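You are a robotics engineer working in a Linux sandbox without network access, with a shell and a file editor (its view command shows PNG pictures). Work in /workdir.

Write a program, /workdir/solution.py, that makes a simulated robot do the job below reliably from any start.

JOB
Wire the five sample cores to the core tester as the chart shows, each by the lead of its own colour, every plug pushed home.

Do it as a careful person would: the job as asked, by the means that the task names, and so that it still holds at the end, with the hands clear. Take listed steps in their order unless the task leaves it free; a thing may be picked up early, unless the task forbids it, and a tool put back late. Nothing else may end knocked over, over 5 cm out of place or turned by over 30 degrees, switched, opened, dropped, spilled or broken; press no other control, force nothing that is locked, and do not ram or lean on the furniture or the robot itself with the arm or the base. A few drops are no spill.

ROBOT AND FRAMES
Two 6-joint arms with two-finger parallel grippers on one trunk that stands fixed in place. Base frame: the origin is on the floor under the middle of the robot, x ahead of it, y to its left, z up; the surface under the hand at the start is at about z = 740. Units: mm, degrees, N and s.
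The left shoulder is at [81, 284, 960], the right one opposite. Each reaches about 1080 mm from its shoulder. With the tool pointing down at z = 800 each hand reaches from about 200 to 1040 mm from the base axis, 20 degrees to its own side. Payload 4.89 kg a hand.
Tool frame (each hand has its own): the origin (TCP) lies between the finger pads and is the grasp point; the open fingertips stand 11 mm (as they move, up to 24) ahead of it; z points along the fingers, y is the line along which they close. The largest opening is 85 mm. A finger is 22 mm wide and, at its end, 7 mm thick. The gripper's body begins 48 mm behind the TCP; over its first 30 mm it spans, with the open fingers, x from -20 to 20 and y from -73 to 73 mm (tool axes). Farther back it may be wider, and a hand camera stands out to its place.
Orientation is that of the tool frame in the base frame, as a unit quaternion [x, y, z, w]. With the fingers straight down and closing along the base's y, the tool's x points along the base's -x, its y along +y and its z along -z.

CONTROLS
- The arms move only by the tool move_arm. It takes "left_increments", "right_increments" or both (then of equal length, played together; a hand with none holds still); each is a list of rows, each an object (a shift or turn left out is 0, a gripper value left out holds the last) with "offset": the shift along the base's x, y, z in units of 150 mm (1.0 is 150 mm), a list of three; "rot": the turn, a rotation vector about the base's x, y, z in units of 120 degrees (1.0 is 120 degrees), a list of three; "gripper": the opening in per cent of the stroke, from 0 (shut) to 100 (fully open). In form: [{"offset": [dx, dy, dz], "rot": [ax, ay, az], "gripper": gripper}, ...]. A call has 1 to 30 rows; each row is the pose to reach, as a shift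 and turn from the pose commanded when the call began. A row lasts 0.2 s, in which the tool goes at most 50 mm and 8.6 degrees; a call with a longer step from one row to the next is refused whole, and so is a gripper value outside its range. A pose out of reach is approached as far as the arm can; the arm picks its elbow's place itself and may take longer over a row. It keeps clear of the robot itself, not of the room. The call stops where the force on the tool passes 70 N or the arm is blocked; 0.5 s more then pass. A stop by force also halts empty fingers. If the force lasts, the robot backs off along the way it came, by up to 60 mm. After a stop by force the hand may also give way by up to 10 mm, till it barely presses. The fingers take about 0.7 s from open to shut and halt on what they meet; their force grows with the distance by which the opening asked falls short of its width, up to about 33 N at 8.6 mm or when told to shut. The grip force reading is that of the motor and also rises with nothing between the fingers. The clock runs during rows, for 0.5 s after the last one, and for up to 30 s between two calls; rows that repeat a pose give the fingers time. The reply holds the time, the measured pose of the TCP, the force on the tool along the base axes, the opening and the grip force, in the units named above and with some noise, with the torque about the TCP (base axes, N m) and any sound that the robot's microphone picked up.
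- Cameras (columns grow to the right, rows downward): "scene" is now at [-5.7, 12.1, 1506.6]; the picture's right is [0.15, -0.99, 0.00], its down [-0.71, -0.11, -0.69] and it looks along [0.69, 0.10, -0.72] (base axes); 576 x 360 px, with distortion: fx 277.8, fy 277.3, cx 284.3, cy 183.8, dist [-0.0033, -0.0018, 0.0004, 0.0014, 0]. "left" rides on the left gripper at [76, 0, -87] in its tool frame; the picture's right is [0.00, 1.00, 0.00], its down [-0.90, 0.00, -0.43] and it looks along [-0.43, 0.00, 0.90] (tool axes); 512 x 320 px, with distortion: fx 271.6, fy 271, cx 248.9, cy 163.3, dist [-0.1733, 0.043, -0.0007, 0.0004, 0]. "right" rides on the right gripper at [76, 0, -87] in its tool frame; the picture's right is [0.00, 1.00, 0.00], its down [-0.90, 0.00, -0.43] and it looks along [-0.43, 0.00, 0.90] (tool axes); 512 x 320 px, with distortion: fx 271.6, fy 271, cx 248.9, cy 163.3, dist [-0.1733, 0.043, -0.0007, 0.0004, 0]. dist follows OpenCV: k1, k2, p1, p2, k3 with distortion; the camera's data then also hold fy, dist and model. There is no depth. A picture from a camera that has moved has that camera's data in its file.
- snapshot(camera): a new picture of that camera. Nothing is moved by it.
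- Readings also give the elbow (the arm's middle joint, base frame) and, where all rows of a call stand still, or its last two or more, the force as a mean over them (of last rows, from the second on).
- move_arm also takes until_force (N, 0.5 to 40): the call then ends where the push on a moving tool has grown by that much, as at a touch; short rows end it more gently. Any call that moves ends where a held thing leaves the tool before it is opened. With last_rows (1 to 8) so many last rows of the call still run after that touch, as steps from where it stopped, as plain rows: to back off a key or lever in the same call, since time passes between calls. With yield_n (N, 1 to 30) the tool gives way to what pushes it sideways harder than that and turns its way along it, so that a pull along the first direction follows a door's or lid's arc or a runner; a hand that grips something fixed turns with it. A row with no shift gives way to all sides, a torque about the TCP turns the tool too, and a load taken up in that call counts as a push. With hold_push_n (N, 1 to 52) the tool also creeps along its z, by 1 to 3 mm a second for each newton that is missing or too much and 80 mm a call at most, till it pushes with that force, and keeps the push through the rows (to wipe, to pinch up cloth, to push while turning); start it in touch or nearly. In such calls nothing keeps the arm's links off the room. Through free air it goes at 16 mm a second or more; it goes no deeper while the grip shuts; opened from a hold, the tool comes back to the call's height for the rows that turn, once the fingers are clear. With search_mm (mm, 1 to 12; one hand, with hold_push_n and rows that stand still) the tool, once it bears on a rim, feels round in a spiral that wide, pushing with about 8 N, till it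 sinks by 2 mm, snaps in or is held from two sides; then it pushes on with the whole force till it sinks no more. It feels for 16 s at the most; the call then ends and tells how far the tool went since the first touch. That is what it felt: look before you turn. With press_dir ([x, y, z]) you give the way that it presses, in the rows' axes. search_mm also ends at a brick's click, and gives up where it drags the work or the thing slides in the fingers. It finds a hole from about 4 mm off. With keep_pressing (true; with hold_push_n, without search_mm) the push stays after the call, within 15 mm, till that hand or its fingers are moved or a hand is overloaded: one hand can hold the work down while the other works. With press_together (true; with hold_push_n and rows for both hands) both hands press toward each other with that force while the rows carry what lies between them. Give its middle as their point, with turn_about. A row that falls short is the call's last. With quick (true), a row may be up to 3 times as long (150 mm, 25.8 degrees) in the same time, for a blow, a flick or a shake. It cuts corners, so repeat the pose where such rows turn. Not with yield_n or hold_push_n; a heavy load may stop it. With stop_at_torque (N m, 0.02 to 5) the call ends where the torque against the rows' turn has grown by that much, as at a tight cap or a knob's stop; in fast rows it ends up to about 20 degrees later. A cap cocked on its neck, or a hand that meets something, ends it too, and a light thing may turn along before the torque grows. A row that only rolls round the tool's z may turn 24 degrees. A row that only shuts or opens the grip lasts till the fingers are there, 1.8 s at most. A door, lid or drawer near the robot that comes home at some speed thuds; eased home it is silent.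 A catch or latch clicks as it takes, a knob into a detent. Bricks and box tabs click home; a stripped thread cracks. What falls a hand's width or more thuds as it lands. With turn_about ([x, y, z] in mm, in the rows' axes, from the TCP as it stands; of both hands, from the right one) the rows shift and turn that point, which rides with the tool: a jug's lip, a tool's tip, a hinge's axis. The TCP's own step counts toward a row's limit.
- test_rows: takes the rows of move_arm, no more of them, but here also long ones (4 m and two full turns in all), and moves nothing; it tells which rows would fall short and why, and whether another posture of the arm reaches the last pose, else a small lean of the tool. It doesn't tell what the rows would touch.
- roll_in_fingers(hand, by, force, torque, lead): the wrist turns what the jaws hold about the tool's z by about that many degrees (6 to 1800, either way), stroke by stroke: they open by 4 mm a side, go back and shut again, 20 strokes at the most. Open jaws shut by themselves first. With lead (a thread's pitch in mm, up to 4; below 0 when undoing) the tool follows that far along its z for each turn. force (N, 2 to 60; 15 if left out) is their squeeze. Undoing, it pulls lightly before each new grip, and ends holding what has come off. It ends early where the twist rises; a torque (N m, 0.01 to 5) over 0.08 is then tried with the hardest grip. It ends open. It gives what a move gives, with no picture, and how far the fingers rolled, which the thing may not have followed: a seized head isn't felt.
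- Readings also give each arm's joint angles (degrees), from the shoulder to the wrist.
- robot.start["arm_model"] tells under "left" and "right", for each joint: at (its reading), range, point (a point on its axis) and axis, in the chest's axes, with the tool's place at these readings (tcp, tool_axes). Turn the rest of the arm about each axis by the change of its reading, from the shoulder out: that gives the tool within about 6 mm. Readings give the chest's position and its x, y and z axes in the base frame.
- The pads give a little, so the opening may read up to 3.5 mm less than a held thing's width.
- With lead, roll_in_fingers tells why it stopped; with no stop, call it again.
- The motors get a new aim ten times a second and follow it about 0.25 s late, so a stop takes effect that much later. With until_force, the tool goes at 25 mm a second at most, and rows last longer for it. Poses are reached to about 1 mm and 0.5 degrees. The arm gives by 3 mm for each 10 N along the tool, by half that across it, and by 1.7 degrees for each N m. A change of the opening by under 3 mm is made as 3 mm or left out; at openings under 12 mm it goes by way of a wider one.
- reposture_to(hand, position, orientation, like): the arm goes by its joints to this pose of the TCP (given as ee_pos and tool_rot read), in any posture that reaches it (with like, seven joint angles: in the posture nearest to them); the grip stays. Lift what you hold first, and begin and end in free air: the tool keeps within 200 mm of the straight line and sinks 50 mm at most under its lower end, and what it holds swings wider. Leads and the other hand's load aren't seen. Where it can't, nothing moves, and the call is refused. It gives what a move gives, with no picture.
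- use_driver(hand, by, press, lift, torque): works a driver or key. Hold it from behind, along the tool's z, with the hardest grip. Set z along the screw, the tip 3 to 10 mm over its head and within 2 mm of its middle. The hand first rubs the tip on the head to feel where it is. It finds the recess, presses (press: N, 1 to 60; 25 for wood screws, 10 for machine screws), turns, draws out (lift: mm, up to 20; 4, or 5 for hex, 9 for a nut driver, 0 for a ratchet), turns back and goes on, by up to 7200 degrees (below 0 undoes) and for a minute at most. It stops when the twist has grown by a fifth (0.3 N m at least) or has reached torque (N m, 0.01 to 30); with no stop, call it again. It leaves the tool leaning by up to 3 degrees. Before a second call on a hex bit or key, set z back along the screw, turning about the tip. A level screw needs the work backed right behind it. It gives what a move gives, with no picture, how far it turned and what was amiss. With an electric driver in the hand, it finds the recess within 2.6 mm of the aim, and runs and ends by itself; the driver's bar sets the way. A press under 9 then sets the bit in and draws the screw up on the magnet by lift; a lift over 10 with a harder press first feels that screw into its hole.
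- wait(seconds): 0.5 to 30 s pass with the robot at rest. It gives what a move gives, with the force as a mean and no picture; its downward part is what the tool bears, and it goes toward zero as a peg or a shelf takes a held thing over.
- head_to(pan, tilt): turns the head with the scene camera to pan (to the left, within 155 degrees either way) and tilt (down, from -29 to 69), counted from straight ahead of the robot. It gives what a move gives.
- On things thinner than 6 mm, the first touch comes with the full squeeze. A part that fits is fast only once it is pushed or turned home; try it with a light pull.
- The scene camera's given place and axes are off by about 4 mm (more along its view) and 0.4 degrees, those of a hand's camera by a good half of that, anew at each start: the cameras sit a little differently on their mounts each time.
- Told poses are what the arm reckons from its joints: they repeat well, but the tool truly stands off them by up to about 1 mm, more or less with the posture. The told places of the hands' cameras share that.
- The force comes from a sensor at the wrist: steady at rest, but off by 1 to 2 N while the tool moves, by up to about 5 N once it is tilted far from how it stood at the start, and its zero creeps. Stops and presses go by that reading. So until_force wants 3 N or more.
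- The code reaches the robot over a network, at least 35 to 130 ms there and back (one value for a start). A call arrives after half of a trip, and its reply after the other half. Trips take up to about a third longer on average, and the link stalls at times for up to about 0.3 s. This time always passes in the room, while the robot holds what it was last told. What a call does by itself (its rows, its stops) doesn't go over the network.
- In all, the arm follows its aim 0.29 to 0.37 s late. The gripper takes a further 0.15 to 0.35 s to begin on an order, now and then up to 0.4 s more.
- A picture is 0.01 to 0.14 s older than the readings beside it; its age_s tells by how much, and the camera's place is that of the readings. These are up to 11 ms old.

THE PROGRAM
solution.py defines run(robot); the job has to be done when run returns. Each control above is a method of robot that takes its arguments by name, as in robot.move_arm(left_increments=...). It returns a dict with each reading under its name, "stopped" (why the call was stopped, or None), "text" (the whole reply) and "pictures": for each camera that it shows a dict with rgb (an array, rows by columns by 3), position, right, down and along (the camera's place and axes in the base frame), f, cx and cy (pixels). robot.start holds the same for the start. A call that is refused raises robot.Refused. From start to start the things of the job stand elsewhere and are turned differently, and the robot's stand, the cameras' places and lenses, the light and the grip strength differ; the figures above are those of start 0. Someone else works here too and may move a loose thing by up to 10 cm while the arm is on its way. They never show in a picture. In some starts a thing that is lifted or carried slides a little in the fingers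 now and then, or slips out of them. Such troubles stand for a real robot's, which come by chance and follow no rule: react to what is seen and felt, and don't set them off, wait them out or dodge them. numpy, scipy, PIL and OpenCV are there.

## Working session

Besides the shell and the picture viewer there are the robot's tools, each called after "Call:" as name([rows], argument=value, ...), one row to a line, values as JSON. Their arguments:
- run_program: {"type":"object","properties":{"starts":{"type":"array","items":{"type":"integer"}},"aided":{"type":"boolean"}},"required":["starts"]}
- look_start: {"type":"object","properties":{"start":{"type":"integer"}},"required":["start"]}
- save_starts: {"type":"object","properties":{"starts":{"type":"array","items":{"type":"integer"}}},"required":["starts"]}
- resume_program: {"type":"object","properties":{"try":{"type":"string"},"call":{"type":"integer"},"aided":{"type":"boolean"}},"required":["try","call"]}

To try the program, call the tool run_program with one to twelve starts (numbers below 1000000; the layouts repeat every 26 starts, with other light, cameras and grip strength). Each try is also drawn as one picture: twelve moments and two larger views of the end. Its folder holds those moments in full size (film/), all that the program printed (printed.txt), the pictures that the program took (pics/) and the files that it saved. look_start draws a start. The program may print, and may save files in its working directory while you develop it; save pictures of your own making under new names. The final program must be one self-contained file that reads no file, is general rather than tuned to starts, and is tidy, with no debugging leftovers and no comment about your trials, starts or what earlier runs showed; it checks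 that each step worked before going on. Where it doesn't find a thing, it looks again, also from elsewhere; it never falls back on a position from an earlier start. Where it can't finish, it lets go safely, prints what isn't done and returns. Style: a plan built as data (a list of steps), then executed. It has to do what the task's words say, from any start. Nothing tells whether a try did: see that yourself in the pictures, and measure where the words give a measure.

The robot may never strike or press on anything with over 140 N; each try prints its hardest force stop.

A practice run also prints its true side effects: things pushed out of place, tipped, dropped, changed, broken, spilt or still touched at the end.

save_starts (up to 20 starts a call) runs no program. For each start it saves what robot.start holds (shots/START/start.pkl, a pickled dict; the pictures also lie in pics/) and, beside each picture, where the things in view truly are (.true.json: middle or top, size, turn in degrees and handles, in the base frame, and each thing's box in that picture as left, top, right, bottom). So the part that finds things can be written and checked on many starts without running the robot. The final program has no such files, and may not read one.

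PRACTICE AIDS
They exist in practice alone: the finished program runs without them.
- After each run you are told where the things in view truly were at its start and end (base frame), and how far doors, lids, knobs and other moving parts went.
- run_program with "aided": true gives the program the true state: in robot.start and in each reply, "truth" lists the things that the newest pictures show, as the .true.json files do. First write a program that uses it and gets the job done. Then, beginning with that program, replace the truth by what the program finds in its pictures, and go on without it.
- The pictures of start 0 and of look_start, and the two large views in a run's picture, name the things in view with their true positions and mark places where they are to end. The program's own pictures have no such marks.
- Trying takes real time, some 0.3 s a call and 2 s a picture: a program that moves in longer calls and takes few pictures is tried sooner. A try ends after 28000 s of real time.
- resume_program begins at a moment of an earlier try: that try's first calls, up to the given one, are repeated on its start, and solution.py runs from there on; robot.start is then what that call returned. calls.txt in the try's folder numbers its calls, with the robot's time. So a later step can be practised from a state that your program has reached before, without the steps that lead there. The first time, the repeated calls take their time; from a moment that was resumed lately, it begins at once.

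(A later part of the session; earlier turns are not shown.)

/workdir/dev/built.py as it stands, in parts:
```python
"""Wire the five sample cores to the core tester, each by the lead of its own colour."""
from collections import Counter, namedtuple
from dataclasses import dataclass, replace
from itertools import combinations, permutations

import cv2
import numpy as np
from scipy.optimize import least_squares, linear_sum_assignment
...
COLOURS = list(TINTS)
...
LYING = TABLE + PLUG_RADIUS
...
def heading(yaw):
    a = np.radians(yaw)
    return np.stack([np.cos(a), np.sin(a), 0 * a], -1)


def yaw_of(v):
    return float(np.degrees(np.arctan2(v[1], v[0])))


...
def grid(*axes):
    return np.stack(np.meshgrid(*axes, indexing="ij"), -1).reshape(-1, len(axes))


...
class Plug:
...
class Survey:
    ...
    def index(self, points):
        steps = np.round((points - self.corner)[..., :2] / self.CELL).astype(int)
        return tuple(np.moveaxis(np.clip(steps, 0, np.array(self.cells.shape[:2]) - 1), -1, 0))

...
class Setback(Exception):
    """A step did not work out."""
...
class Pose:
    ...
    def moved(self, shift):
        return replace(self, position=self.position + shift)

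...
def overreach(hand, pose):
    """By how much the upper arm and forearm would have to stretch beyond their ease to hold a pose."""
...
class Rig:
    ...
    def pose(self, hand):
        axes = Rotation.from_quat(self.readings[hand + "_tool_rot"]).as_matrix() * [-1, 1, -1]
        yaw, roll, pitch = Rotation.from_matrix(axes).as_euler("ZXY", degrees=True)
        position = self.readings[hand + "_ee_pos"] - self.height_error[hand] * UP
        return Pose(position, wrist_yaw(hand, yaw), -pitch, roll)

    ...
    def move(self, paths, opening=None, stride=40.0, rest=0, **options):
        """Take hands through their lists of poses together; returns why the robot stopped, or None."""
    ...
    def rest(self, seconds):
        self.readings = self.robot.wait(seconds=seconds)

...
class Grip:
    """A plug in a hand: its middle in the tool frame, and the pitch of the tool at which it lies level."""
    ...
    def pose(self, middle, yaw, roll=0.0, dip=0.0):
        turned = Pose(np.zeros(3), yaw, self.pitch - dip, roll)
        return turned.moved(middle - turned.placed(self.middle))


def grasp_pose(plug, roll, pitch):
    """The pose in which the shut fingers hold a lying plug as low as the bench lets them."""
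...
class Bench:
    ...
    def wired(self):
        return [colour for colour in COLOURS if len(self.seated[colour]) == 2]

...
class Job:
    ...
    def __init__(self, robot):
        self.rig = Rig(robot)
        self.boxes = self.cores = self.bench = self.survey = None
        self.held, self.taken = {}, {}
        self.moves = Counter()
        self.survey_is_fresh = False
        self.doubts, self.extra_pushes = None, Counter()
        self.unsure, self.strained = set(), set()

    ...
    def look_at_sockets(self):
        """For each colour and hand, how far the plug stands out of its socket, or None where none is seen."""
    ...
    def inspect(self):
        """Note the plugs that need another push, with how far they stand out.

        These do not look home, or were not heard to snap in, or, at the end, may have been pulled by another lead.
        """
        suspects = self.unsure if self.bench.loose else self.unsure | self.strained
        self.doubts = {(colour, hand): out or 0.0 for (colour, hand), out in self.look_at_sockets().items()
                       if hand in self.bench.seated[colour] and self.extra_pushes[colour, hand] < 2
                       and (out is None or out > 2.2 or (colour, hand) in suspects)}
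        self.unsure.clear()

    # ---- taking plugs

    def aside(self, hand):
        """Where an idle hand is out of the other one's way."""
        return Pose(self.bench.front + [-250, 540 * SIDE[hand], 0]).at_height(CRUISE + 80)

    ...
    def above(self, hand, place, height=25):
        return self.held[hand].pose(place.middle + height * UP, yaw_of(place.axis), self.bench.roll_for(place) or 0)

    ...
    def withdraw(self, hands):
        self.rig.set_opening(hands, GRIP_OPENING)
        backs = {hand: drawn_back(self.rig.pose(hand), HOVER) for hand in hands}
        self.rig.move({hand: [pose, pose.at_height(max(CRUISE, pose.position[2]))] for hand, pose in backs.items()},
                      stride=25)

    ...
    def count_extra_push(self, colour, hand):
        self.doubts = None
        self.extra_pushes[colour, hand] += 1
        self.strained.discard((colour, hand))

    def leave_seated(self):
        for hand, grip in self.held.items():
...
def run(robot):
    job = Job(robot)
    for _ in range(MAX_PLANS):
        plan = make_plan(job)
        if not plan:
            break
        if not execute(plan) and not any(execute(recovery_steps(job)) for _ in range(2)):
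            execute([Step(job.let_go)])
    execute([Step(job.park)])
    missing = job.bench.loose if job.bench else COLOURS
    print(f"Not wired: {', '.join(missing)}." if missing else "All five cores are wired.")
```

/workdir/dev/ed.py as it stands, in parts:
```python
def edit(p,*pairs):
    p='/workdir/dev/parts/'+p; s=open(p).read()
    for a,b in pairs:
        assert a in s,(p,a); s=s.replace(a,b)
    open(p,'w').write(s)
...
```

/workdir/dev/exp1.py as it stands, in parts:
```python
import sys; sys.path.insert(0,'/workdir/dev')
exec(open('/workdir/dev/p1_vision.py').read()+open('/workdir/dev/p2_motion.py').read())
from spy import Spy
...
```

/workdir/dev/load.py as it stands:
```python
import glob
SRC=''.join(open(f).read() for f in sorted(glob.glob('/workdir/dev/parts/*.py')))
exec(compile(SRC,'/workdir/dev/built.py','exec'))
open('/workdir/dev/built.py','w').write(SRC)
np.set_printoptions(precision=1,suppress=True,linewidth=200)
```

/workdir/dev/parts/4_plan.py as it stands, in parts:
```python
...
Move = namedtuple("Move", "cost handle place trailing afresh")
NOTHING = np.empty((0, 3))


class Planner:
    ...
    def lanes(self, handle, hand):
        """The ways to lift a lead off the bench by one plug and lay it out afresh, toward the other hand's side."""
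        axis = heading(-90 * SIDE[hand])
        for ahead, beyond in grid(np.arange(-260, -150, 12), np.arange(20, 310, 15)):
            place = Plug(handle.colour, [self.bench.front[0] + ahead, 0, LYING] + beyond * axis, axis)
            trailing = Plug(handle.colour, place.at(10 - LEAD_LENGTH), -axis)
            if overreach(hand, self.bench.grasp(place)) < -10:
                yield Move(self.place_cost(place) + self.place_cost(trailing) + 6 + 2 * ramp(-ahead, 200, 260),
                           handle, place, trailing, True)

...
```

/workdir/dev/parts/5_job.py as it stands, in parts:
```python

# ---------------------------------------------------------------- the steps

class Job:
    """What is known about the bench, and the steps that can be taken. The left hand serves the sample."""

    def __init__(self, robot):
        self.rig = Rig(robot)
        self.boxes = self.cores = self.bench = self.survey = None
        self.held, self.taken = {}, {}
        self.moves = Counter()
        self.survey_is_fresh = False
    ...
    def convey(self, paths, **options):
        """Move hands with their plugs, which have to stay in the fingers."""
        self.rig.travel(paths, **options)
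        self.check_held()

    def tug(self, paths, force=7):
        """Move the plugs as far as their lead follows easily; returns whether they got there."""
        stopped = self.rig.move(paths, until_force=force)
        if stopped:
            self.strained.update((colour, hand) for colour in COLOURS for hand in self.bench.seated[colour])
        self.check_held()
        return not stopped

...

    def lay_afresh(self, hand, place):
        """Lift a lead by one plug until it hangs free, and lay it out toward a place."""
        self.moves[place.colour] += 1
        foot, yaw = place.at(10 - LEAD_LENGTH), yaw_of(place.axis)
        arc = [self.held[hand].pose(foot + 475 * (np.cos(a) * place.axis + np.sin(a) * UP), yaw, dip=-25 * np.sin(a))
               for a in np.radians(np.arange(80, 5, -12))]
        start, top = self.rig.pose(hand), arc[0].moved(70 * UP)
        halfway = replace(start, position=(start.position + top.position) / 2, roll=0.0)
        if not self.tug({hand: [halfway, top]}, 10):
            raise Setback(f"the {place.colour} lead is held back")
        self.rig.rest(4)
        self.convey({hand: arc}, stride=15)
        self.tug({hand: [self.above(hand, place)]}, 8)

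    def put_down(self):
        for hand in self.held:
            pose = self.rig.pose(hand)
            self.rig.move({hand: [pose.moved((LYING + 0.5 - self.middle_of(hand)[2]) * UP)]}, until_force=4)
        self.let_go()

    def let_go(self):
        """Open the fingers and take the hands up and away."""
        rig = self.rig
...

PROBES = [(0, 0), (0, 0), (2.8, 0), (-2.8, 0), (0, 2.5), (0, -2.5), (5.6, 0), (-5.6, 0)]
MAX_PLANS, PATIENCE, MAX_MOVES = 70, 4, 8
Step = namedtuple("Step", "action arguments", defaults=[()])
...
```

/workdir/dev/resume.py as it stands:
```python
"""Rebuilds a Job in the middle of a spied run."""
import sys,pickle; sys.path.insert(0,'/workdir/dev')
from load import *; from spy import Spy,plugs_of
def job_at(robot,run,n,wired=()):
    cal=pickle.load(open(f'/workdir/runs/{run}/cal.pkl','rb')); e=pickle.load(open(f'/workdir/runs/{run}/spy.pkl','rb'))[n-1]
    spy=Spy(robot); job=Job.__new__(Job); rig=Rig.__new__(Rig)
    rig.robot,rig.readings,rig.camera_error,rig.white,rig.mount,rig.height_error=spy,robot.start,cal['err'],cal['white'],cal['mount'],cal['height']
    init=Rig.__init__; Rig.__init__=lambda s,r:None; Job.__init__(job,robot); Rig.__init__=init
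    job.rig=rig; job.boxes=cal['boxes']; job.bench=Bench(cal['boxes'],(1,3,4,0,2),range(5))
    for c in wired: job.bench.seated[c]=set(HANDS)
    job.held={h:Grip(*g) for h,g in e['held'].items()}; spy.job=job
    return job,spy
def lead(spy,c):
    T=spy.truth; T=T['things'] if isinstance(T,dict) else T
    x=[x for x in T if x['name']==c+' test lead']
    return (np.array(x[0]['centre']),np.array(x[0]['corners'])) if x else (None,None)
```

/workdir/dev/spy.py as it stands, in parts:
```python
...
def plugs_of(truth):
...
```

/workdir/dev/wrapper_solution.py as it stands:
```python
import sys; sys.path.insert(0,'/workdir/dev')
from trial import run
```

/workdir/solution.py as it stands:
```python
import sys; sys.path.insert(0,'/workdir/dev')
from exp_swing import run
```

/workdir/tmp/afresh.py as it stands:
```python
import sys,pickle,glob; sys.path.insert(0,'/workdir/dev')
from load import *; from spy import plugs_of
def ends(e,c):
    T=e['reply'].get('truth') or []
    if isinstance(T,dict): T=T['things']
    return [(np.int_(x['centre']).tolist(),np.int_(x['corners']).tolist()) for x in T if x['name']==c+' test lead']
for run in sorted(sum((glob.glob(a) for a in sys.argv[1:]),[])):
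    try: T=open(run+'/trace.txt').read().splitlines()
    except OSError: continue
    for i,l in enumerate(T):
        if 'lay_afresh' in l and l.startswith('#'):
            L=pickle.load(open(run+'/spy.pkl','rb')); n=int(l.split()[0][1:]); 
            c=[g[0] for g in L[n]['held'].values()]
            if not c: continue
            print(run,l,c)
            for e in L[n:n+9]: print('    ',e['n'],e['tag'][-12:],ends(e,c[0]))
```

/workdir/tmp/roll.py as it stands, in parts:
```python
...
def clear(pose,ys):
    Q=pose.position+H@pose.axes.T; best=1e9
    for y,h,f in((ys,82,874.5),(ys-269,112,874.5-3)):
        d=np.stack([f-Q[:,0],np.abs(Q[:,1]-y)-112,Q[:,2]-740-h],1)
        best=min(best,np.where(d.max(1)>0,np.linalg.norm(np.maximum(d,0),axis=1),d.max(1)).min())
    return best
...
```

```bash
cd /workdir; python - <<'E'
import sys; sys.path.insert(0,'dev')
from load import *
g=Grip('blue',np.array([-8.7,0,21.]),6)
for z in (1252,1285):
  for y in (-150,-250,-350,-430):
    print(z,y,[round(overreach('right',g.pose(np.array([x,y,z]),102,dip=-25))) for x in (700,720,740,760,780,800)])
print([ (x,y,round(overreach('right',grasp_pose(Plug('blue',np.array([x,y,LYING]),heading(102)),0,6)))) for x in (615,660,720) for y in (100,200,300)])
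E
cat tmp/plan26.py
```

```text
1252 -150 [-35, -20, -5, 10, 26, 42]
1252 -250 [-37, -22, -7, 8, 23, 39]
1252 -350 [-28, -14, 1, 16, 31, 46]
1252 -430 [-14, 0, 14, 29, 44, 59]
1285 -150 [-12, 2, 17, 32, 47, 62]
1285 -250 [-14, 1, 15, 30, 45, 60]
1285 -350 [-5, 9, 23, 38, 52, 67]
1285 -430 [9, 23, 37, 51, 65, 80]
[(615, 100, -178), (615, 200, -108), (615, 300, -33), (660, 100, -143), (660, 200, -76), (660, 300, -3), (720, 100, -94), (720, 200, -31), (720, 300, 38)]
import sys,pickle,time,json; sys.path.insert(0,'dev')
from load import *; from spy import plugs_of
CAL=pickle.load(open('tmp/cal.pkl','rb'))
def ys_of(s):
    if s<12: return CAL[s][1]['left'].middle[1]
    v=View.of(pickle.load(open(f'shots/{s}/start.pkl','rb'))['pictures']['scene']); best=None
    for y in (94.5,144.5,194.5,244.5,294.5):
        q=sample(v.rgb,v.project(grid([900,930],[y-269-100,y-269+100,y-269-125,y-269+125],[852]))); o=(q[:,0]-q[:,2])/(q.sum(1)+1)
        sc=o[[0,1,4,5]].sum()-o[[2,3,6,7]].sum()
        if best is None or sc>best[0]: best=(sc,y)
    return best[1]
STACK=['blue','brown','green','black','grey']
class Fake:
    def __init__(s,plugs):
        s.plugs=plugs; s.stack=list(STACK); s.update()
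    def update(s):
        s.cables={}
        for c,(a,b) in s.plugs.items():
            t=np.linspace(0,1,200)[:,None]; A,B=a.at(BOOT_END),b.at(BOOT_END); s.cables[c]=(1-t)**3*A+3*t*(1-t)**2*(A-120*a.axis)+3*t*t*(1-t)*(B-120*b.axis)+t**3*B-4.5*UP
    def lies_on(s,u,l): return float(cdist(s.cables[u],s.cables[l]).min()<3 and s.stack.index(u)>s.stack.index(l))
for s in range(26):
    T=plugs_of(json.load(open(f'shots/{s}/pics/000_scene.true.json'))); ys=ys_of(s)
    bench=Bench({'left':Box(np.array([874.5,ys,785]),0),'right':Box(np.array([874.5,ys-269,785]),0)},[STACK.index(c) for c in COLOURS],range(5))
    P={c:[Plug(c,t[1]*[1,1,0]+LYING*UP,heading(t[2]),1) for t in T if t[0]==c] for c in COLOURS}
    if any(len(v)!=2 for v in P.values()): print(s,'incomplete'); continue
    sv=Fake(P); out=[]; t0=time.time()
    for it in range(6):
        pl=Planner(bench,sv); bad=[c for c in pl.order if not pl.is_ready(P[c])]
        if not bad: break
        c=bad[0]; d=pl.best_move(c)
        if d is None: out.append(c+' STUCK'); break
        plug,place=d.handle,d.place; o=[p for p in P[c] if p is not plug][0]; L=np.linalg.norm(place.middle-o.middle); pull=max(0,L-516)
        out.append(f"{c}-{bench.hand_for(plug)[0]} r{bench.roll_for(plug):.0f} {(place.middle-plug.middle)[:2].round().astype(int)} {d.cost:.1f}{' AFRESH' if d.afresh else ''}")
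        ax=unit(plug.middle-o.middle)
        P[c]=[place,Plug(c,place.at(-506),-place.axis) if d.afresh else Plug(c,o.middle+pull*ax,unit(o.axis-pull/40*ax))]; sv.update()
    viol=[(a,b) for a,b in combinations(pl.order,2) if sv.lies_on(b,a)]
    print(s,' '.join(c[:4] for c in pl.order),out,'VIOL' if viol else '',viol or '','%.1f'%(time.time()-t0))
```

```bash
cd /workdir; cat > dev/exp_swing.py <<'E'
from resume import *
def run(robot):
    job,spy=job_at(robot,'026_start2071',207,['black','brown','grey','green']); rig=job.rig
    hand='right'; held=job.held[hand]; rng=np.random.default_rng(1)
    rig.move({h:[rig.pose(h).moved(-38*UP)] for h in HANDS},stride=10)
    del job.held['left']; job.withdraw(['left']); rig.move({'left':[job.aside('left')]})
    yaw=101; place=Plug('blue',np.array([630,150,LYING]),heading(yaw))
    foot=place.at(10-LEAD_LENGTH); print('foot',foot)
    def at(side,up,dip): return held.pose(foot+side*place.axis+up*UP,yaw,dip=dip)
    def rep(tag):
        m,c=lead(spy,'blue'); P=sorted([t[1] for t in plugs_of(spy.truth) if t[0]=='blue'],key=lambda p:p[1])
        print('  ',tag,'mid',m,'foot',c[c[:,1].argmin()],*P,flush=True)
    V={'old':(-25,82,0,0,15),'touch':(-25,60,507,40,15),'steep':(-55,30,528,40,15),'slow':(-55,30,528,20,7)}
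    for cycle in range(9):
        kick=heading(rng.uniform(120,240))*rng.uniform(20,36)
        for variant,(dip,side,touch,S,stride) in V.items():
            top=at(side,538 if not touch else touch+28,dip)
            start=rig.pose(hand); rig.move({hand:[replace(start,position=(start.position+top.position)/2),top.moved(kick)]},stride=25)
            rig.rest(2); rig.move({hand:[top]},stride=40)
            print(cycle,variant,flush=True); rep('hang')
            if variant=='old':
                rig.rest(4)
                arc=[at(475*np.cos(a),475*np.sin(a),-25*np.sin(a)) for a in np.radians(np.arange(80,5,-12))]
            else:
                rig.move({hand:[at(side,touch,dip)]},stride=2); rig.rest(3); rep('touch')
                arc=[]
                for a in np.radians(np.arange(80,5,-12)):
                    r=490+(touch-505)*np.sin(a)-S*np.sin(2*a); arc.append(at(side*np.sin(a)**2+r*np.cos(a),r*np.sin(a),dip*np.sin(a)))
            rig.move({hand:arc},stride=stride); rig.move({hand:[job.above(hand,place)]},stride=6); rep('END')
E
cat > tmp/swing_sum.py <<'E'
import re,collections,sys
R=collections.defaultdict(list)
for l in open(sys.argv[1]+'/printed.txt'):
    m=re.match(r'(\d+) (\w+)',l)
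    if m: v=m.group(2)
    for tag in ('hang','touch','END'):
        if l.startswith('   '+tag): R[v,tag].append([float(x) for x in re.findall(r'-?\d+\.?\d*',l)])
for (v,tag),r in R.items():
    print(v,tag)
    for k,name in ((0,'mid x'),(3,'foot x'),(4,'foot y'),(5,'foot z')) if tag=='END' else ((6,'plug x'),(7,'plug y'),(8,'plug z')): print('   ',name,[int(x[k]) for x in r])
E
```

```text
(no output)
```

Call:
resume_program(try="026_start2071", call=207, aided=true)

```text
start 2071: the program ran to its end; ended at 1628 s after 302 calls; force stops 0; side effects: ct blue lead core is still touched; picture: runs/031_start2071/film.png
truly, at the start (base frame, mm): grey test lead middle [669.0, 137.0, 743.0]; test plug middle [670.0, 391.0, 746.0], turned 5.0 degrees; test plug middle [667.0, -114.0, 746.0], turned -167.0 degrees; green test lead middle [708.0, 121.0, 743.0]; test plug middle [705.0, 379.0, 746.0], turned 1.0 degrees; test plug middle [709.0, -137.0, 746.0], turned 180.0 degrees; brown test lead middle [684.0, 12.0, 744.0]; test plug middle [635.0, 263.0, 746.0], turned 8.0 degrees; test plug middle [700.0, -244.0, 746.0], turned -178.0 degrees; blue test lead middle [821.0, 167.0, 743.0]; test plug middle [859.0, 416.0, 746.0], turned -1.0 degrees; test plug middle [821.0, -73.0, 747.0], turned -143.0 degrees; black test lead middle [795.0, -46.0, 743.0]; test plug middle [796.0, 201.0, 747.0], turned -148.0 degrees; test plug middle [768.0, -297.0, 747.0], turned 4.0 degrees
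truly, at the end (base frame, mm): grey test lead middle [734.0, 64.0, 760.0]; green test lead middle [762.0, 66.0, 769.0]; brown test lead middle [737.0, 169.0, 760.0]; blue test lead middle [636.0, -69.0, 745.0]; test plug middle [631.0, 143.0, 782.0], turned 170.0 degrees; test plug middle [706.0, -308.0, 747.0], turned 6.0 degrees; black test lead middle [735.0, 104.0, 757.0]
5.] foot [ 714. -306.  746.] [ 727. -326.  747.] [632. 145. 780.]
6 slow
   hang mid [ 695. -322. 1045.] foot [ 705. -325. 1279.] [ 705. -327. 1303.] [ 696. -324.  786.]
   touch mid [ 709. -321. 1019.] foot [ 710. -329.  957.] [ 722. -328. 1275.] [ 689. -311.  764.]
   END mid [620. -92. 745.] foot [ 686. -308.  746.] [ 696. -330.  747.] [631. 145. 780.]
7 old
   hang mid [ 715. -305. 1035.] foot [ 726. -318.  801.] [ 726. -319.  777.] [ 713. -275. 1290.]
   END mid [664. -95. 745.] foot [ 731. -319.  746.] [ 738. -342.  747.] [631. 145. 781.]
7 touch
   hang mid [ 731. -334. 1034.] foot [ 757. -354.  801.] [ 759. -356.  778.] [ 717. -297. 1287.]
   touch mid [ 695. -323. 1008.] foot [ 721. -334.  782.] [ 733. -338.  762.] [ 717. -297. 1260.]
   END mid [656. -94. 745.] foot [ 734. -312.  746.] [ 744. -334.  747.] [631. 145. 781.]
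7 steep
   hang mid [ 700. -319. 1046.] foot [ 711. -324.  812.] [ 705. -327. 1302.] [ 711. -324.  788.]
   touch mid [ 707. -317. 1020.] foot [ 722. -326. 1251.] [ 724. -330. 1275.] [ 689. -308.  764.]
   END mid [634. -87. 745.] foot [ 695. -309.  747.] [ 699. -333.  747.] [631. 144. 781.]
7 slow
   hang mid [ 690. -313. 1047.] foot [ 705. -323. 1279.] [ 706. -327. 1303.] [ 687. -308.  788.]
   touch mid [ 707. -318. 1021.] foot [ 709. -328.  945.] [ 723. -330. 1275.] [ 702. -308.  765.]
   END mid [624. -82. 745.] foot [ 702. -294.  747.] [ 711. -317.  747.] [631. 145. 781.]
8 old
   hang mid [ 691. -276. 1037.] foot [ 711. -291. 1241.] [ 713. -276. 1291.] [ 673. -253.  780.]
   END mid [616. -82. 745.] foot [ 701. -286.  746.] [ 715. -305.  747.] [632. 145. 781.]
8 touch
   hang mid [ 723. -329. 1033.] foot [ 743. -346.  800.] [ 743. -348.  776.] [ 717. -298. 1287.]
   touch mid [ 698. -312. 1007.] foot [ 722. -334.  780.] [ 731. -345.  761.] [ 717. -299. 1259.]
   END mid [658. -91. 744.] foot [ 729. -312.  747.] [ 736. -335.  747.] [632. 143. 782.]
8 steep
   hang mid [ 702. -328. 1046.] foot [ 719. -347.  813.] [ 720. -350.  789.] [ 706. -328. 1301.]
   touch mid [ 701. -311. 1021.] foot [ 722. -326. 1251.] [ 723. -331. 1274.] [ 688. -297.  765.]
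   END mid [620. -75. 745.] foot [ 695. -289.  747.] [ 702. -312.  747.] [631. 142. 782.]
8 slow
   hang mid [ 695. -320. 1047.] foot [ 702. -329.  813.] [ 702. -331.  789.] [ 706. -328. 1302.]
   touch mid [ 705. -316. 1022.] foot [ 722. -327. 1250.] [ 723. -332. 1273.] [ 703. -314.  766.]
   END mid [636. -69. 745.] foot [ 703. -284.  747.] [ 706. -308.  747.] [631. 143. 782.]
```

```bash
cd /workdir; r=$(ls -d runs/* | tail -1); head -1 $r/printed.txt; python tmp/swing_sum.py $r
```

```text
foot [ 726.5 -346.7  746.5]
old hang
    plug x [727, 714, 729, 698, 727, 720, 732, 726, 713]
    plug y [-325, -312, -357, -307, -344, -309, -339, -319, -276]
    plug z [792, 787, 793, 785, 786, 781, 784, 777, 1291]
old END
    mid x [680, 634, 643, 646, 646, 646, 641, 664, 616]
    foot x [755, 645, 666, 673, 675, 682, 717, 731, 701]
    foot y [-322, -339, -338, -336, -337, -328, -308, -319, -286]
    foot z [746, 746, 746, 746, 746, 746, 746, 746, 746]
touch hang
    plug x [717, 714, 721, 722, 721, 734, 764, 759, 743]
    plug y [-327, -403, -392, -373, -329, -343, -346, -356, -348]
    plug z [787, 791, 789, 784, 779, 777, 779, 778, 776]
touch touch
    plug x [694, 718, 712, 704, 707, 724, 715, 733, 731]
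    plug y [-346, -377, -379, -322, -355, -328, -329, -338, -345]
    plug z [765, 765, 764, 764, 764, 763, 763, 762, 761]
touch END
    mid x [655, 656, 654, 626, 639, 670, 630, 656, 658]
    foot x [694, 705, 700, 703, 702, 740, 712, 734, 729]
    foot y [-335, -331, -333, -303, -318, -315, -298, -312, -312]
    foot z [746, 746, 746, 746, 746, 746, 746, 746, 747]
steep hang
    plug x [708, 699, 708, 705, 714, 705, 705, 705, 720]
    plug y [-324, -348, -363, -321, -343, -325, -325, -327, -350]
    plug z [791, 790, 789, 1304, 789, 1306, 1306, 1302, 789]
steep touch
    plug x [718, 708, 703, 689, 722, 697, 722, 724, 723]
    plug y [-375, -342, -335, -347, -323, -328, -327, -330, -331]
    plug z [766, 765, 765, 765, 1277, 765, 1279, 1275, 1274]
steep END
    mid x [658, 636, 647, 648, 635, 642, 635, 634, 620]
    foot x [708, 700, 704, 688, 696, 696, 714, 695, 695]
    foot y [-333, -320, -327, -333, -319, -321, -306, -309, -289]
    foot z [746, 746, 746, 746, 746, 746, 746, 747, 747]
slow hang
    plug x [722, 716, 708, 705, 704, 709, 705, 706, 702]
    plug y [-342, -371, -349, -350, -333, -332, -327, -327, -331]
    plug z [789, 791, 790, 789, 789, 790, 1303, 1303, 789]
slow touch
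    plug x [706, 704, 699, 704, 722, 723, 722, 723, 723]
    plug y [-366, -336, -326, -330, -325, -326, -328, -330, -332]
    plug z [765, 765, 765, 765, 1278, 1278, 1275, 1275, 1273]
slow END
    mid x [649, 633, 624, 635, 626, 625, 620, 624, 636]
    foot x [695, 699, 693, 702, 698, 692, 686, 702, 703]
    foot y [-332, -317, -309, -317, -307, -308, -308, -294, -284]
    foot z [746, 746, 746, 746, 746, 746, 746, 747, 747]
```

```bash
cd /workdir; python tmp/plan26.py > tmp/plan_before.txt; python - <<'E'
import sys; sys.path.insert(0,'dev')
from ed import edit,between
edit('4_plan.py',('''        """The ways to lift a lead off the bench by one plug and lay it out afresh, toward the other hand's side."""
        axis = heading(-90 * SIDE[hand])
        for ahead, beyond in grid(np.arange(-260, -150, 12), np.arange(20, 310, 15)):
            place = Plug(handle.colour, [self.bench.front[0] + ahead, 0, LYING] + beyond * axis, axis)
''','''        """The ways to lift a lead off the bench by one plug and lay it out afresh, toward the other hand's side.

        The free plug may roll, so it comes down far from the bench's edge.
        """
        for ahead, beyond in grid(np.arange(-260, LANDING, 12), np.arange(20, 310, 15)):
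            axis = heading(-SIDE[hand] * (90 + np.degrees((LANDING - ahead) / LEAD_LENGTH)))
            place = Plug(handle.colour, np.array([self.bench.front[0] + ahead, -SIDE[hand] * beyond, LYING]), axis)
'''),('''NOTHING = np.empty((0, 3))
''','''NOTHING = np.empty((0, 3))
LANDING = -150.0  # from the boxes' faces to where the free plug of a hanging lead comes down
'''))
s=open('dev/parts/5_job.py').read()
a=s.index('    def lay_afresh'); b=s.index('    def put_down')
s=s[:a]+'''    def lay_afresh(self, hand, place):
        """Lift a lead by one plug until it hangs free, and lay it out toward a place.

        The free pin first scrapes the bench, which stops the swinging.
        """
        self.moves[place.colour] += 1
        foot, yaw = place.at(10 - LEAD_LENGTH), yaw_of(place.axis)
        arc = []
        for a in np.radians([90, *range(80, 5, -12)]):
            chord = 490 + 2 * np.sin(a) - 40 * np.sin(2 * a)
            middle = foot + (chord * np.cos(a) + 60 * np.sin(a) ** 2) * place.axis + chord * np.sin(a) * UP
            arc.append(self.held[hand].pose(middle, yaw, dip=-25 * np.sin(a)))
        start, scraping, top = self.rig.pose(hand), arc[0].moved(15 * UP), arc[0].moved(43 * UP)
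        halfway = replace(start, position=(start.position + top.position) / 2, roll=0.0)
        if not self.tug({hand: [halfway, top]}, 10):
            raise Setback(f"the {place.colour} lead is held back")
        self.convey({hand: [scraping]}, stride=2)
        self.rig.rest(3)
        self.convey({hand: arc[1:]}, stride=15)
        self.tug({hand: [self.above(hand, place)]}, 8)

'''+s[b:]
open('dev/parts/5_job.py','w').write(s)
edit('5_job.py',('''        arc = []
        for a in np.radians([90, *range(80, 5, -12)]):
            chord = 490 + 2 * np.sin(a) - 40 * np.sin(2 * a)
            middle = foot + (chord * np.cos(a) + 60 * np.sin(a) ** 2) * place.axis + chord * np.sin(a) * UP
            arc.append(self.held[hand].pose(middle, yaw, dip=-25 * np.sin(a)))
        start, scraping, top = self.rig.pose(hand), arc[0].moved(15 * UP), arc[0].moved(43 * UP)
''','''        scraping, *arc = [self.held[hand].pose(foot + along * place.axis + up * UP, yaw, dip=dip)
                          for along, up, dip in LAYING]
        start, top = self.rig.pose(hand), scraping.moved(28 * UP)
'''),("arc[1:]}","arc}"),
('''PROBES = [(0, 0), (0, 0), (2.8, 0), (-2.8, 0), (0, 2.5), (0, -2.5), (5.6, 0), (-5.6, 0)]
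''',''),
('''# ---------------------------------------------------------------- the steps

''','''# ---------------------------------------------------------------- the steps

# Where a pin feels for its socket: up, left.
PROBES = [(0, 0), (0, 0), (2.8, 0), (-2.8, 0), (0, 2.5), (0, -2.5), (5.6, 0), (-5.6, 0)]
# The way of the held plug while a hanging lead is laid out, counted from the free plug: along, up, dip.
LAYING = [(60, 507, -25), (141, 471, -25), (225, 430, -23), (295, 377, -21), (354, 314, -17), (403, 241, -13),
          (444, 159, -9), (476, 67, -3)]


'''))
import numpy as np
for a in np.radians(np.arange(80,5,-12)):
    r=490+2*np.sin(a)-40*np.sin(2*a); print(round(60*np.sin(a)**2+r*np.cos(a)),round(r*np.sin(a)),round(-25*np.sin(a)))
E
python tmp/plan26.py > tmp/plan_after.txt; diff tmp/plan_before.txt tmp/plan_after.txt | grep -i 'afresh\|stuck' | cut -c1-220
```

```text
141 471 -25
225 430 -23
295 377 -21
354 314 -17
403 241 -13
444 159 -9
476 67 -3
< 5 blac grey gree brow blue ['green-l r0 [-138 -541] 6.7 AFRESH']   1.5
> 5 blac grey gree brow blue ['green-l r0 [-138 -541] 6.7 AFRESH']   1.4
< 11 blue blac brow grey gree ['black-r r0 [-108  300] 7.3 AFRESH']   1.4
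> 11 blue blac brow grey gree ['black-r r0 [-108  300] 7.5 AFRESH']   1.3
< 18 brow blue blac grey gree ['black-l r-12 [ -98 -341] 15.1 AFRESH']   1.7
> 18 brow blue blac grey gree ['black-l r-12 [ -98 -341] 15.1 AFRESH']   1.6
```

```bash
cd /workdir; for s in 2059 2063 2065 2072 2071 2053; do head -1 runs/026_start$s/trace.txt; done; cp dev/wrapper_solution.py solution.py
cat > dev/faults.json <<'E'
{"607":[["push_home","skip","any",2],["push_home","skip","any",2],["push_home","skip","any",2],["push_home","pullknown","left",2]]}
E
python -c "import sys;sys.path.insert(0,'dev');import load"; awk 'length>120{print FILENAME":"FNR": "length}' dev/parts/*.py
```

```text
key 612
key 544
key 585
key 530
key 528
key 607
```

Call:
run_program(starts=[2053,2059,2063,2065,2072,2071], aided=true)

```text
start 2053: the program ran to its end; ended at 616 s after 293 calls; force stops 0; side effects: none; picture: runs/032_start2053/film.png
truly, at the start (base frame, mm): grey test lead middle [666.0, 86.0, 742.0]; test plug middle [660.0, 344.0, 746.0], turned 124.0 degrees; test plug middle [672.0, -171.0, 746.0], turned 4.0 degrees; green test lead middle [699.0, 31.0, 743.0]; test plug middle [692.0, 289.0, 746.0], turned 2.0 degrees; test plug middle [705.0, -227.0, 746.0], turned -179.0 degrees; brown test lead middle [740.0, 74.0, 743.0]; test plug middle [739.0, 332.0, 746.0], turned 1.0 degrees; test plug middle [739.0, -184.0, 746.0], turned 179.0 degrees; blue test lead middle [815.0, 165.0, 742.0]; test plug middle [786.0, 421.0, 746.0], turned 62.0 degrees; test plug middle [844.0, -92.0, 746.0], turned 9.0 degrees; black test lead middle [797.0, -42.0, 743.0]; test plug middle [802.0, 216.0, 746.0], turned -1.0 degrees; test plug middle [789.0, -300.0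, 746.0], turned 178.0 degrees
truly, at the end (base frame, mm): grey test lead middle [734.0, 15.0, 759.0]; test plug middle [863.0, 111.0, 785.0], turned -27.0 degrees; test plug middle [863.0, -75.0, 784.0], turned -130.0 degrees; green test lead middle [761.0, 17.0, 770.0]; test plug middle [863.0, 195.0, 785.0], turned -87.0 degrees; test plug middle [863.0, -159.0, 785.0], turned 111.0 degrees; brown test lead middle [737.0, 117.0, 761.0]; test plug middle [863.0, 237.0, 785.0], turned 44.0 degrees; test plug middle [863.0, 9.0, 785.0], turned 97.0 degrees; blue test lead middle [781.0, 83.0, 771.0]; test plug middle [863.0, -117.0, 785.0], turned -88.0 degrees; test plug middle [863.0, 279.0, 785.0], turned -91.0 degrees; black test lead middle [734.0, 52.0, 758.0]; test plug middle [863.0, 153.0, 785.0], turned -88.0 degrees; test plug middle [863.0, -33.0, 785.0], turned -93.0 degrees
The chart shows brown to 1, black to 2, grey to 3, blue to 4, green to 5.
All five cores are wired.

start 2059: the program ran to its end; ended at 467 s after 217 calls; force stops 0; side effects: none; picture: runs/032_start2059/film.png
truly, at the start (base frame, mm): grey test lead middle [755.0, -115.0, 743.0]; test plug middle [744.0, 142.0, 746.0], turned 7.0 degrees; test plug middle [754.0, -372.0, 746.0], turned 179.0 degrees; green test lead middle [800.0, 116.0, 743.0]; test plug middle [801.0, 371.0, 746.0], turned 173.0 degrees; test plug middle [855.0, -133.0, 746.0], turned 16.0 degrees; brown test lead middle [689.0, -18.0, 743.0]; test plug middle [636.0, 234.0, 746.0], turned 13.0 degrees; test plug middle [745.0, -269.0, 746.0], turned -173.0 degrees; blue test lead middle [744.0, -36.0, 742.0]; test plug middle [775.0, 217.0, 746.0], turned 164.0 degrees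; test plug middle [690.0, -287.0, 746.0], turned 3.0 degrees; black test lead middle [823.0, -11.0, 743.0]; test plug middle [836.0, 245.0, 746.0], turned 178.0 degrees; test plug middle [819.0, -268.0, 746.0], turned 2.0 degrees
truly, at the end (base frame, mm): grey test lead middle [734.0, -35.0, 759.0]; test plug middle [863.0, 61.0, 785.0], turned -87.0 degrees; test plug middle [863.0, -125.0, 785.0], turned -95.0 degrees; green test lead middle [765.0, -35.0, 769.0]; test plug middle [863.0, -209.0, 785.0], turned -90.0 degrees; test plug middle [863.0, 145.0, 785.0], turned -91.0 degrees; brown test lead middle [737.0, 67.0, 762.0]; test plug middle [863.0, 187.0, 785.0], turned -88.0 degrees; test plug middle [863.0, -41.0, 785.0], turned -93.0 degrees; blue test lead middle [777.0, 31.0, 775.0]; test plug middle [863.0, 229.0, 785.0], turned 49.0 degrees; test plug middle [863.0, -167.0, 785.0], turned 92.0 degrees; black test lead middle [734.0, 11.0, 760.0]; test plug middle [863.0, 103.0, 785.0], turned -91.0 degrees; test plug middle [863.0, -83.0, 785.0], turned -89.0 degrees
The chart shows brown to 1, black to 2, grey to 3, blue to 4, green to 5.
All five cores are wired.

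start 2063: the program ran to its end; ended at 498 s after 240 calls; force stops 0; side effects: none; picture: runs/032_start2063/film.png
truly, at the start (base frame, mm): grey test lead middle [648.0, -195.0, 742.0]; test plug middle [633.0, 63.0, 746.0], turned 58.0 degrees; test plug middle [662.0, -452.0, 746.0], turned 6.0 degrees; green test lead middle [661.0, -4.0, 743.0]; test plug middle [629.0, 252.0, 746.0], turned 7.0 degrees; test plug middle [691.0, -260.0, 746.0], turned -174.0 degrees; brown test lead middle [799.0, -158.0, 743.0]; test plug middle [736.0, 91.0, 746.0], turned 13.0 degrees; test plug middle [859.0, -409.0, 746.0], turned -167.0 degrees; blue test lead middle [829.0, 56.0, 743.0]; test plug middle [820.0, 314.0, 746.0], turned -177.0 degrees; test plug middle [839.0, -202.0, 746.0], turned 3.0 degrees; black test lead middle [797.0, -65.0, 744.0]; test plug middle [809.0, 190.0, 746.0], turned 6.0 degrees; test plug middle [765.0, -319.0, 746.0], turned 175.0 degrees
truly, at the end (base frame, mm): grey test lead middle [733.0, -84.0, 760.0]; test plug middle [863.0, 11.0, 785.0], turned -30.0 degrees; test plug middle [863.0, -175.0, 785.0], turned 145.0 degrees; green test lead middle [762.0, -84.0, 769.0]; test plug middle [863.0, 95.0, 785.0], turned -83.0 degrees; test plug middle [863.0, -259.0, 785.0], turned 108.0 degrees; brown test lead middle [739.0, 15.0, 757.0]; test plug middle [863.0, 137.0, 785.0], turned 83.0 degrees; test plug middle [863.0, -91.0, 785.0], turned 104.0 degrees; blue test lead middle [781.0, -20.0, 769.0]; test plug middle [863.0, 179.0, 785.0], turned 85.0 degrees; test plug middle [863.0, -217.0, 785.0], turned 94.0 degrees; black test lead middle [733.0, -43.0, 760.0]; test plug middle [863.0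, -133.0, 785.0], turned 33.0 degrees; test plug middle [863.0, 53.0, 785.0], turned 92.0 degrees
The chart shows brown to 1, black to 2, grey to 3, blue to 4, green to 5.
All five cores are wired.

start 2065: the program ran to its end; ended at 454 s after 222 calls; force stops 0; side effects: none; picture: runs/032_start2065/film.png
truly, at the start (base frame, mm): grey test lead middle [644.0, 14.0, 742.0]; test plug middle [639.0, 272.0, 746.0], turned 124.0 degrees; test plug middle [650.0, -244.0, 746.0], turned 4.0 degrees; green test lead middle [705.0, 82.0, 743.0]; test plug middle [698.0, 340.0, 746.0], turned 2.0 degrees; test plug middle [709.0, -176.0, 746.0], turned -179.0 degrees; brown test lead middle [743.0, -31.0, 743.0]; test plug middle [743.0, 227.0, 746.0], turned 0.0 degrees; test plug middle [741.0, -289.0, 746.0], turned 179.0 degrees; blue test lead middle [844.0, 176.0, 742.0]; test plug middle [859.0, 434.0, 746.0], turned 52.0 degrees; test plug middle [830.0, -81.0, 746.0], turned 0.0 degrees; black test lead middle [813.0, 52.0, 743.0]; test plug middle [841.0, 308.0, 746.0], turned -6.0 degrees; test plug middle [783.0, -205.0, 746.0], turned 173.0 degrees
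truly, at the end (base frame, mm): grey test lead middle [734.0, 14.0, 760.0]; test plug middle [863.0, 111.0, 785.0], turned 54.0 degrees; test plug middle [863.0, -75.0, 785.0], turned -162.0 degrees; green test lead middle [762.0, 16.0, 769.0]; test plug middle [863.0, 195.0, 785.0], turned 41.0 degrees; test plug middle [863.0, -159.0, 785.0], turned 109.0 degrees; brown test lead middle [737.0, 119.0, 760.0]; test plug middle [863.0, 237.0, 785.0], turned -71.0 degrees; test plug middle [863.0, 9.0, 785.0], turned -103.0 degrees; blue test lead middle [786.0, 80.0, 758.0]; test plug middle [863.0, 279.0, 785.0], turned -71.0 degrees; test plug middle [863.0, -117.0, 785.0], turned 94.0 degrees; black test lead middle [734.0, 53.0, 758.0]; test plug middle [863.0, -33.0, 785.0], turned -85.0 degrees; test plug middle [863.0, 153.0, 785.0], turned 99.0 degrees
The chart shows brown to 1, black to 2, grey to 3, blue to 4, green to 5.
All five cores are wired.

start 2072: the program ran to its end; ended at 529 s after 254 calls; force stops 0; side effects: none; picture: runs/032_start2072/film.png
truly, at the start (base frame, mm): grey test lead middle [684.0, -70.0, 743.0]; test plug middle [645.0, 185.0, 746.0], turned 4.0 degrees; test plug middle [706.0, -327.0, 746.0], turned 177.0 degrees; green test lead middle [673.0, -45.0, 743.0]; test plug middle [706.0, 200.0, 746.0], turned 11.0 degrees; test plug middle [640.0, -293.0, 746.0], turned -175.0 degrees; brown test lead middle [838.0, -117.0, 743.0]; test plug middle [843.0, 141.0, 746.0], turned -1.0 degrees; test plug middle [831.0, -375.0, 746.0], turned 178.0 degrees; blue test lead middle [799.0, 85.0, 743.0]; test plug middle [858.0, 333.0, 746.0], turned -8.0 degrees; test plug middle [780.0, -163.0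, 746.0], turned -170.0 degrees; black test lead middle [824.0, -11.0, 743.0]; test plug middle [820.0, 246.0, 746.0], turned 1.0 degrees; test plug middle [819.0, -269.0, 746.0], turned 178.0 degrees
truly, at the end (base frame, mm): grey test lead middle [733.0, -36.0, 763.0]; test plug middle [863.0, 61.0, 785.0], turned -85.0 degrees; test plug middle [863.0, -125.0, 785.0], turned 110.0 degrees; green test lead middle [762.0, -34.0, 768.0]; test plug middle [863.0, 145.0, 785.0], turned 75.0 degrees; test plug middle [863.0, -209.0, 785.0], turned 99.0 degrees; brown test lead middle [739.0, 77.0, 761.0]; test plug middle [863.0, -41.0, 785.0], turned -90.0 degrees; test plug middle [863.0, 187.0, 785.0], turned -90.0 degrees; blue test lead middle [786.0, 31.0, 758.0]; test plug middle [863.0, 229.0, 785.0], turned 86.0 degrees; test plug middle [863.0, -167.0, 785.0], turned -114.0 degrees; black test lead middle [734.0, 3.0, 758.0]; test plug middle [863.0, 103.0, 785.0], turned -72.0 degrees; test plug middle [863.0, -83.0, 785.0], turned 92.0 degrees
The chart shows brown to 1, black to 2, grey to 3, blue to 4, green to 5.
All five cores are wired.

start 2071: the program ran to its end; ended at 500 s after 253 calls; force stops 0; side effects: none; picture: runs/032_start2071/film.png
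truly, at the start (base frame, mm): grey test lead middle [669.0, 137.0, 743.0]; test plug middle [670.0, 391.0, 746.0], turned 5.0 degrees; test plug middle [667.0, -114.0, 746.0], turned -167.0 degrees; green test lead middle [708.0, 121.0, 743.0]; test plug middle [705.0, 379.0, 746.0], turned 1.0 degrees; test plug middle [709.0, -137.0, 746.0], turned 180.0 degrees; brown test lead middle [684.0, 12.0, 744.0]; test plug middle [635.0, 263.0, 746.0], turned 8.0 degrees; test plug middle [700.0, -244.0, 746.0], turned -178.0 degrees; blue test lead middle [821.0, 167.0, 743.0]; test plug middle [859.0, 416.0, 746.0], turned -1.0 degrees; test plug middle [821.0, -73.0, 747.0], turned -143.0 degrees; black test lead middle [795.0, -46.0, 743.0]; test plug middle [796.0, 201.0, 747.0], turned -148.0 degrees; test plug middle [768.0, -297.0, 747.0], turned 4.0 degrees
truly, at the end (base frame, mm): grey test lead middle [733.0, 64.0, 762.0]; test plug middle [863.0, 161.0, 785.0], turned -84.0 degrees; test plug middle [863.0, -25.0, 785.0], turned 91.0 degrees; green test lead middle [761.0, 66.0, 771.0]; test plug middle [863.0, 245.0, 785.0], turned -56.0 degrees; test plug middle [863.0, -109.0, 785.0], turned -142.0 degrees; brown test lead middle [737.0, 168.0, 762.0]; test plug middle [863.0, 287.0, 785.0], turned -89.0 degrees; test plug middle [863.0, 59.0, 785.0], turned 117.0 degrees; blue test lead middle [778.0, 130.0, 770.0]; test plug middle [863.0, 329.0, 785.0], turned -89.0 degrees; test plug middle [863.0, -67.0, 785.0], turned -91.0 degrees; black test lead middle [734.0, 102.0, 757.0]; test plug middle [863.0, 203.0, 785.0], turned -89.0 degrees; test plug middle [863.0, 17.0, 785.0], turned -94.0 degrees
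The chart shows brown to 1, black to 2, grey to 3, blue to 4, green to 5.
pick_up: the blue plug has something in the way beside it
All five cores are wired.
```

```bash
cd /workdir; r=$(ls -d runs/* | tail -1 | cut -c1-8); python dev/summ.py ${r}_* | cut -c1-160; python tmp/afresh.py "${r}_*" | grep 'runs/\|put_down' | cut -c1-170
```

```text
== runs/032_start2053 t=616 calls 293 drags 0 | All five cores are wired.
       doubts {('grey', 'right'): 2.5}
       doubts {('grey', 'right'): 2.5}
       doubts {}
   width 102 push_home left 24.5
   slide 102 push_home left blue [ 6.3  4.2 38.6 -1. ]
   slide 286 push_home right grey [ 2.5 -0.4 -0.9  0.5]
== runs/032_start2059 t=467 calls 217 drags 0 | All five cores are wired.
       doubts {}
   slide 39 lay_afresh left green [ 1.7 -0.2 -1.4  4.7]
== runs/032_start2063 t=498 calls 240 drags 1 | All five cores are wired.
       doubts {}
   stop 129 feel_for_socket stopped in row 13 (right hand): the force on the tool changed by as mu
== runs/032_start2065 t=454 calls 222 drags 0 | All five cores are wired.
       doubts {}
== runs/032_start2071 t=500 calls 253 drags 2 | All five cores are wired.
   #48 t=69 pick_up {'left': ('blue', array SETBACK the blue plug has something in the way beside it
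       doubts {}
== runs/032_start2072 t=529 calls 254 drags 2 | All five cores are wired.
       doubts {}
runs/032_start2053 #115 t=211 lay_afresh right [699. 185.] ['blue']
     122 put_down [([686, -71, 745], [[701, 161, 748], [712, -300, 746], [712, -300, 746], [701, 161, 748]])]
runs/032_start2059 #38 t=45 lay_afresh left [ 663. -185.] ['green']
     46 put_down [([694, 71, 743], [[666, -161, 746], [666, -161, 746], [720, 304, 746], [720, 304, 746]])]
runs/032_start2063 #38 t=44 lay_afresh right [711. 170.] ['black']
     46 put_down [([724, -87, 743], [[712, 146, 746], [749, -320, 746], [749, -320, 746], [712, 146, 746]])]
runs/032_start2065 #38 t=41 lay_afresh right [675. 140.] ['black']
     46 put_down [([696, -117, 742], [[676, 117, 746], [720, -349, 746], [720, -349, 746], [676, 117, 746]])]
runs/032_start2072 #38 t=46 lay_afresh right [687. 110.] ['brown']
     46 put_down [([677, -148, 744], [[660, -382, 746], [660, -382, 746], [689, 85, 747], [689, 85, 747]])]
```

```bash
cd /workdir; echo '{}' > dev/faults.json; python - <<'E'
import sys; sys.path.insert(0,'dev')
from ed import edit
s=open('dev/parts/5_job.py').read()
a=s.index('        suspects = self.unsure'); b=s.index('        self.unsure.clear()')
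s=s[:a]+'''        suspects = self.unsure if self.bench.loose else self.unsure | self.strained
        seen = {(colour, hand): out for (colour, hand), out in self.look_at_sockets().items()
                if hand in self.bench.seated[colour]}
        self.not_home = {end for end, out in seen.items() if out is None or out > 3.2}
        self.doubts = {end: out or 0.0 for end, out in seen.items()
                       if self.extra_pushes[end] < 2 and (out is None or out > 2.2 or end in suspects)}
'''+s[b:]
open('dev/parts/5_job.py','w').write(s)
edit('5_job.py',
("self.unsure, self.strained = set(), set()","self.unsure, self.strained, self.not_home = set(), set(), set()"),
("""        self.strained.discard((colour, hand))
""","""        self.strained.discard((colour, hand))
        self.not_home.discard((colour, hand))
"""),
("""    missing = job.bench.loose if job.bench else COLOURS
    print(f"Not wired: {', '.join(missing)}." if missing else "All five cores are wired.")
""","""    undone = [f"the {colour} lead is not wired" for colour in (job.bench.loose if job.bench else COLOURS)]
    undone += [f"the {hand} plug of the {colour} lead does not look home" for colour, hand in sorted(job.not_home)]
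    print(f"Not done: {'; '.join(undone)}." if undone else "All five cores are wired.")
"""))
edit('1_vision.py',('''"""Wire the five sample cores to the core tester, each by the lead of its own colour."""
''','''"""Wire the five sample cores to the core tester, each by the lead of its own colour.

The hands' cameras measure the sockets, read the chart and find the leads. A lead is taken by both plugs at once and
pushed home at both ends; one whose plugs cannot be taken where they lie is moved first. After each plan of steps the
bench is looked at anew and the next plan is made.
"""
'''))
E
python -c "import sys;sys.path.insert(0,'dev');import load"; awk 'length>120{print FILENAME":"FNR": "length}' dev/built.py
python - <<'E'
import ast,re,collections
src=open('/workdir/dev/built.py').read(); tree=ast.parse(src)
defs=set()
for n in ast.walk(tree):
    if isinstance(n,(ast.FunctionDef,ast.ClassDef)): defs.add(n.name)
    if isinstance(n,ast.alias): defs.add(n.asname or n.name)
    if isinstance(n,ast.Name) and isinstance(n.ctx,ast.Store): defs.add(n.id)
    if isinstance(n,ast.Attribute) and isinstance(n.ctx,ast.Store): defs.add(n.attr)
used=collections.Counter([n.id for n in ast.walk(tree) if isinstance(n,ast.Name) and isinstance(n.ctx,ast.Load)]+[n.attr for n in ast.walk(tree) if isinstance(n,ast.Attribute) and isinstance(n.ctx,ast.Load)])
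print('unused:',sorted(d for d in defs if not used[d]))
for f in ast.walk(tree):
    if isinstance(f,ast.FunctionDef):
        loads={n.id for n in ast.walk(f) if isinstance(n,ast.Name) and isinstance(n.ctx,ast.Load)}
        st={n.id for n in ast.walk(f) if isinstance(n,ast.Name) and isinstance(n.ctx,ast.Store)}|{a.arg for a in f.args.args}
        u=st-loads-{'_','self'}
        if u: print(f.name,u)
print(re.findall(r'open\(|truth|pickle|import os',src), len(src.splitlines()))
E
```

```text
unused: ['_', '__init__', 'run']
[] 1544
```

```bash
cd /workdir; cp dev/built.py solution.py; cp -r dev/parts tmp/parts_033; cp solution.py tmp/final_033.py; python -c "import solution; print('ok')"; rm -rf __pycache__
```

```text
ok
```

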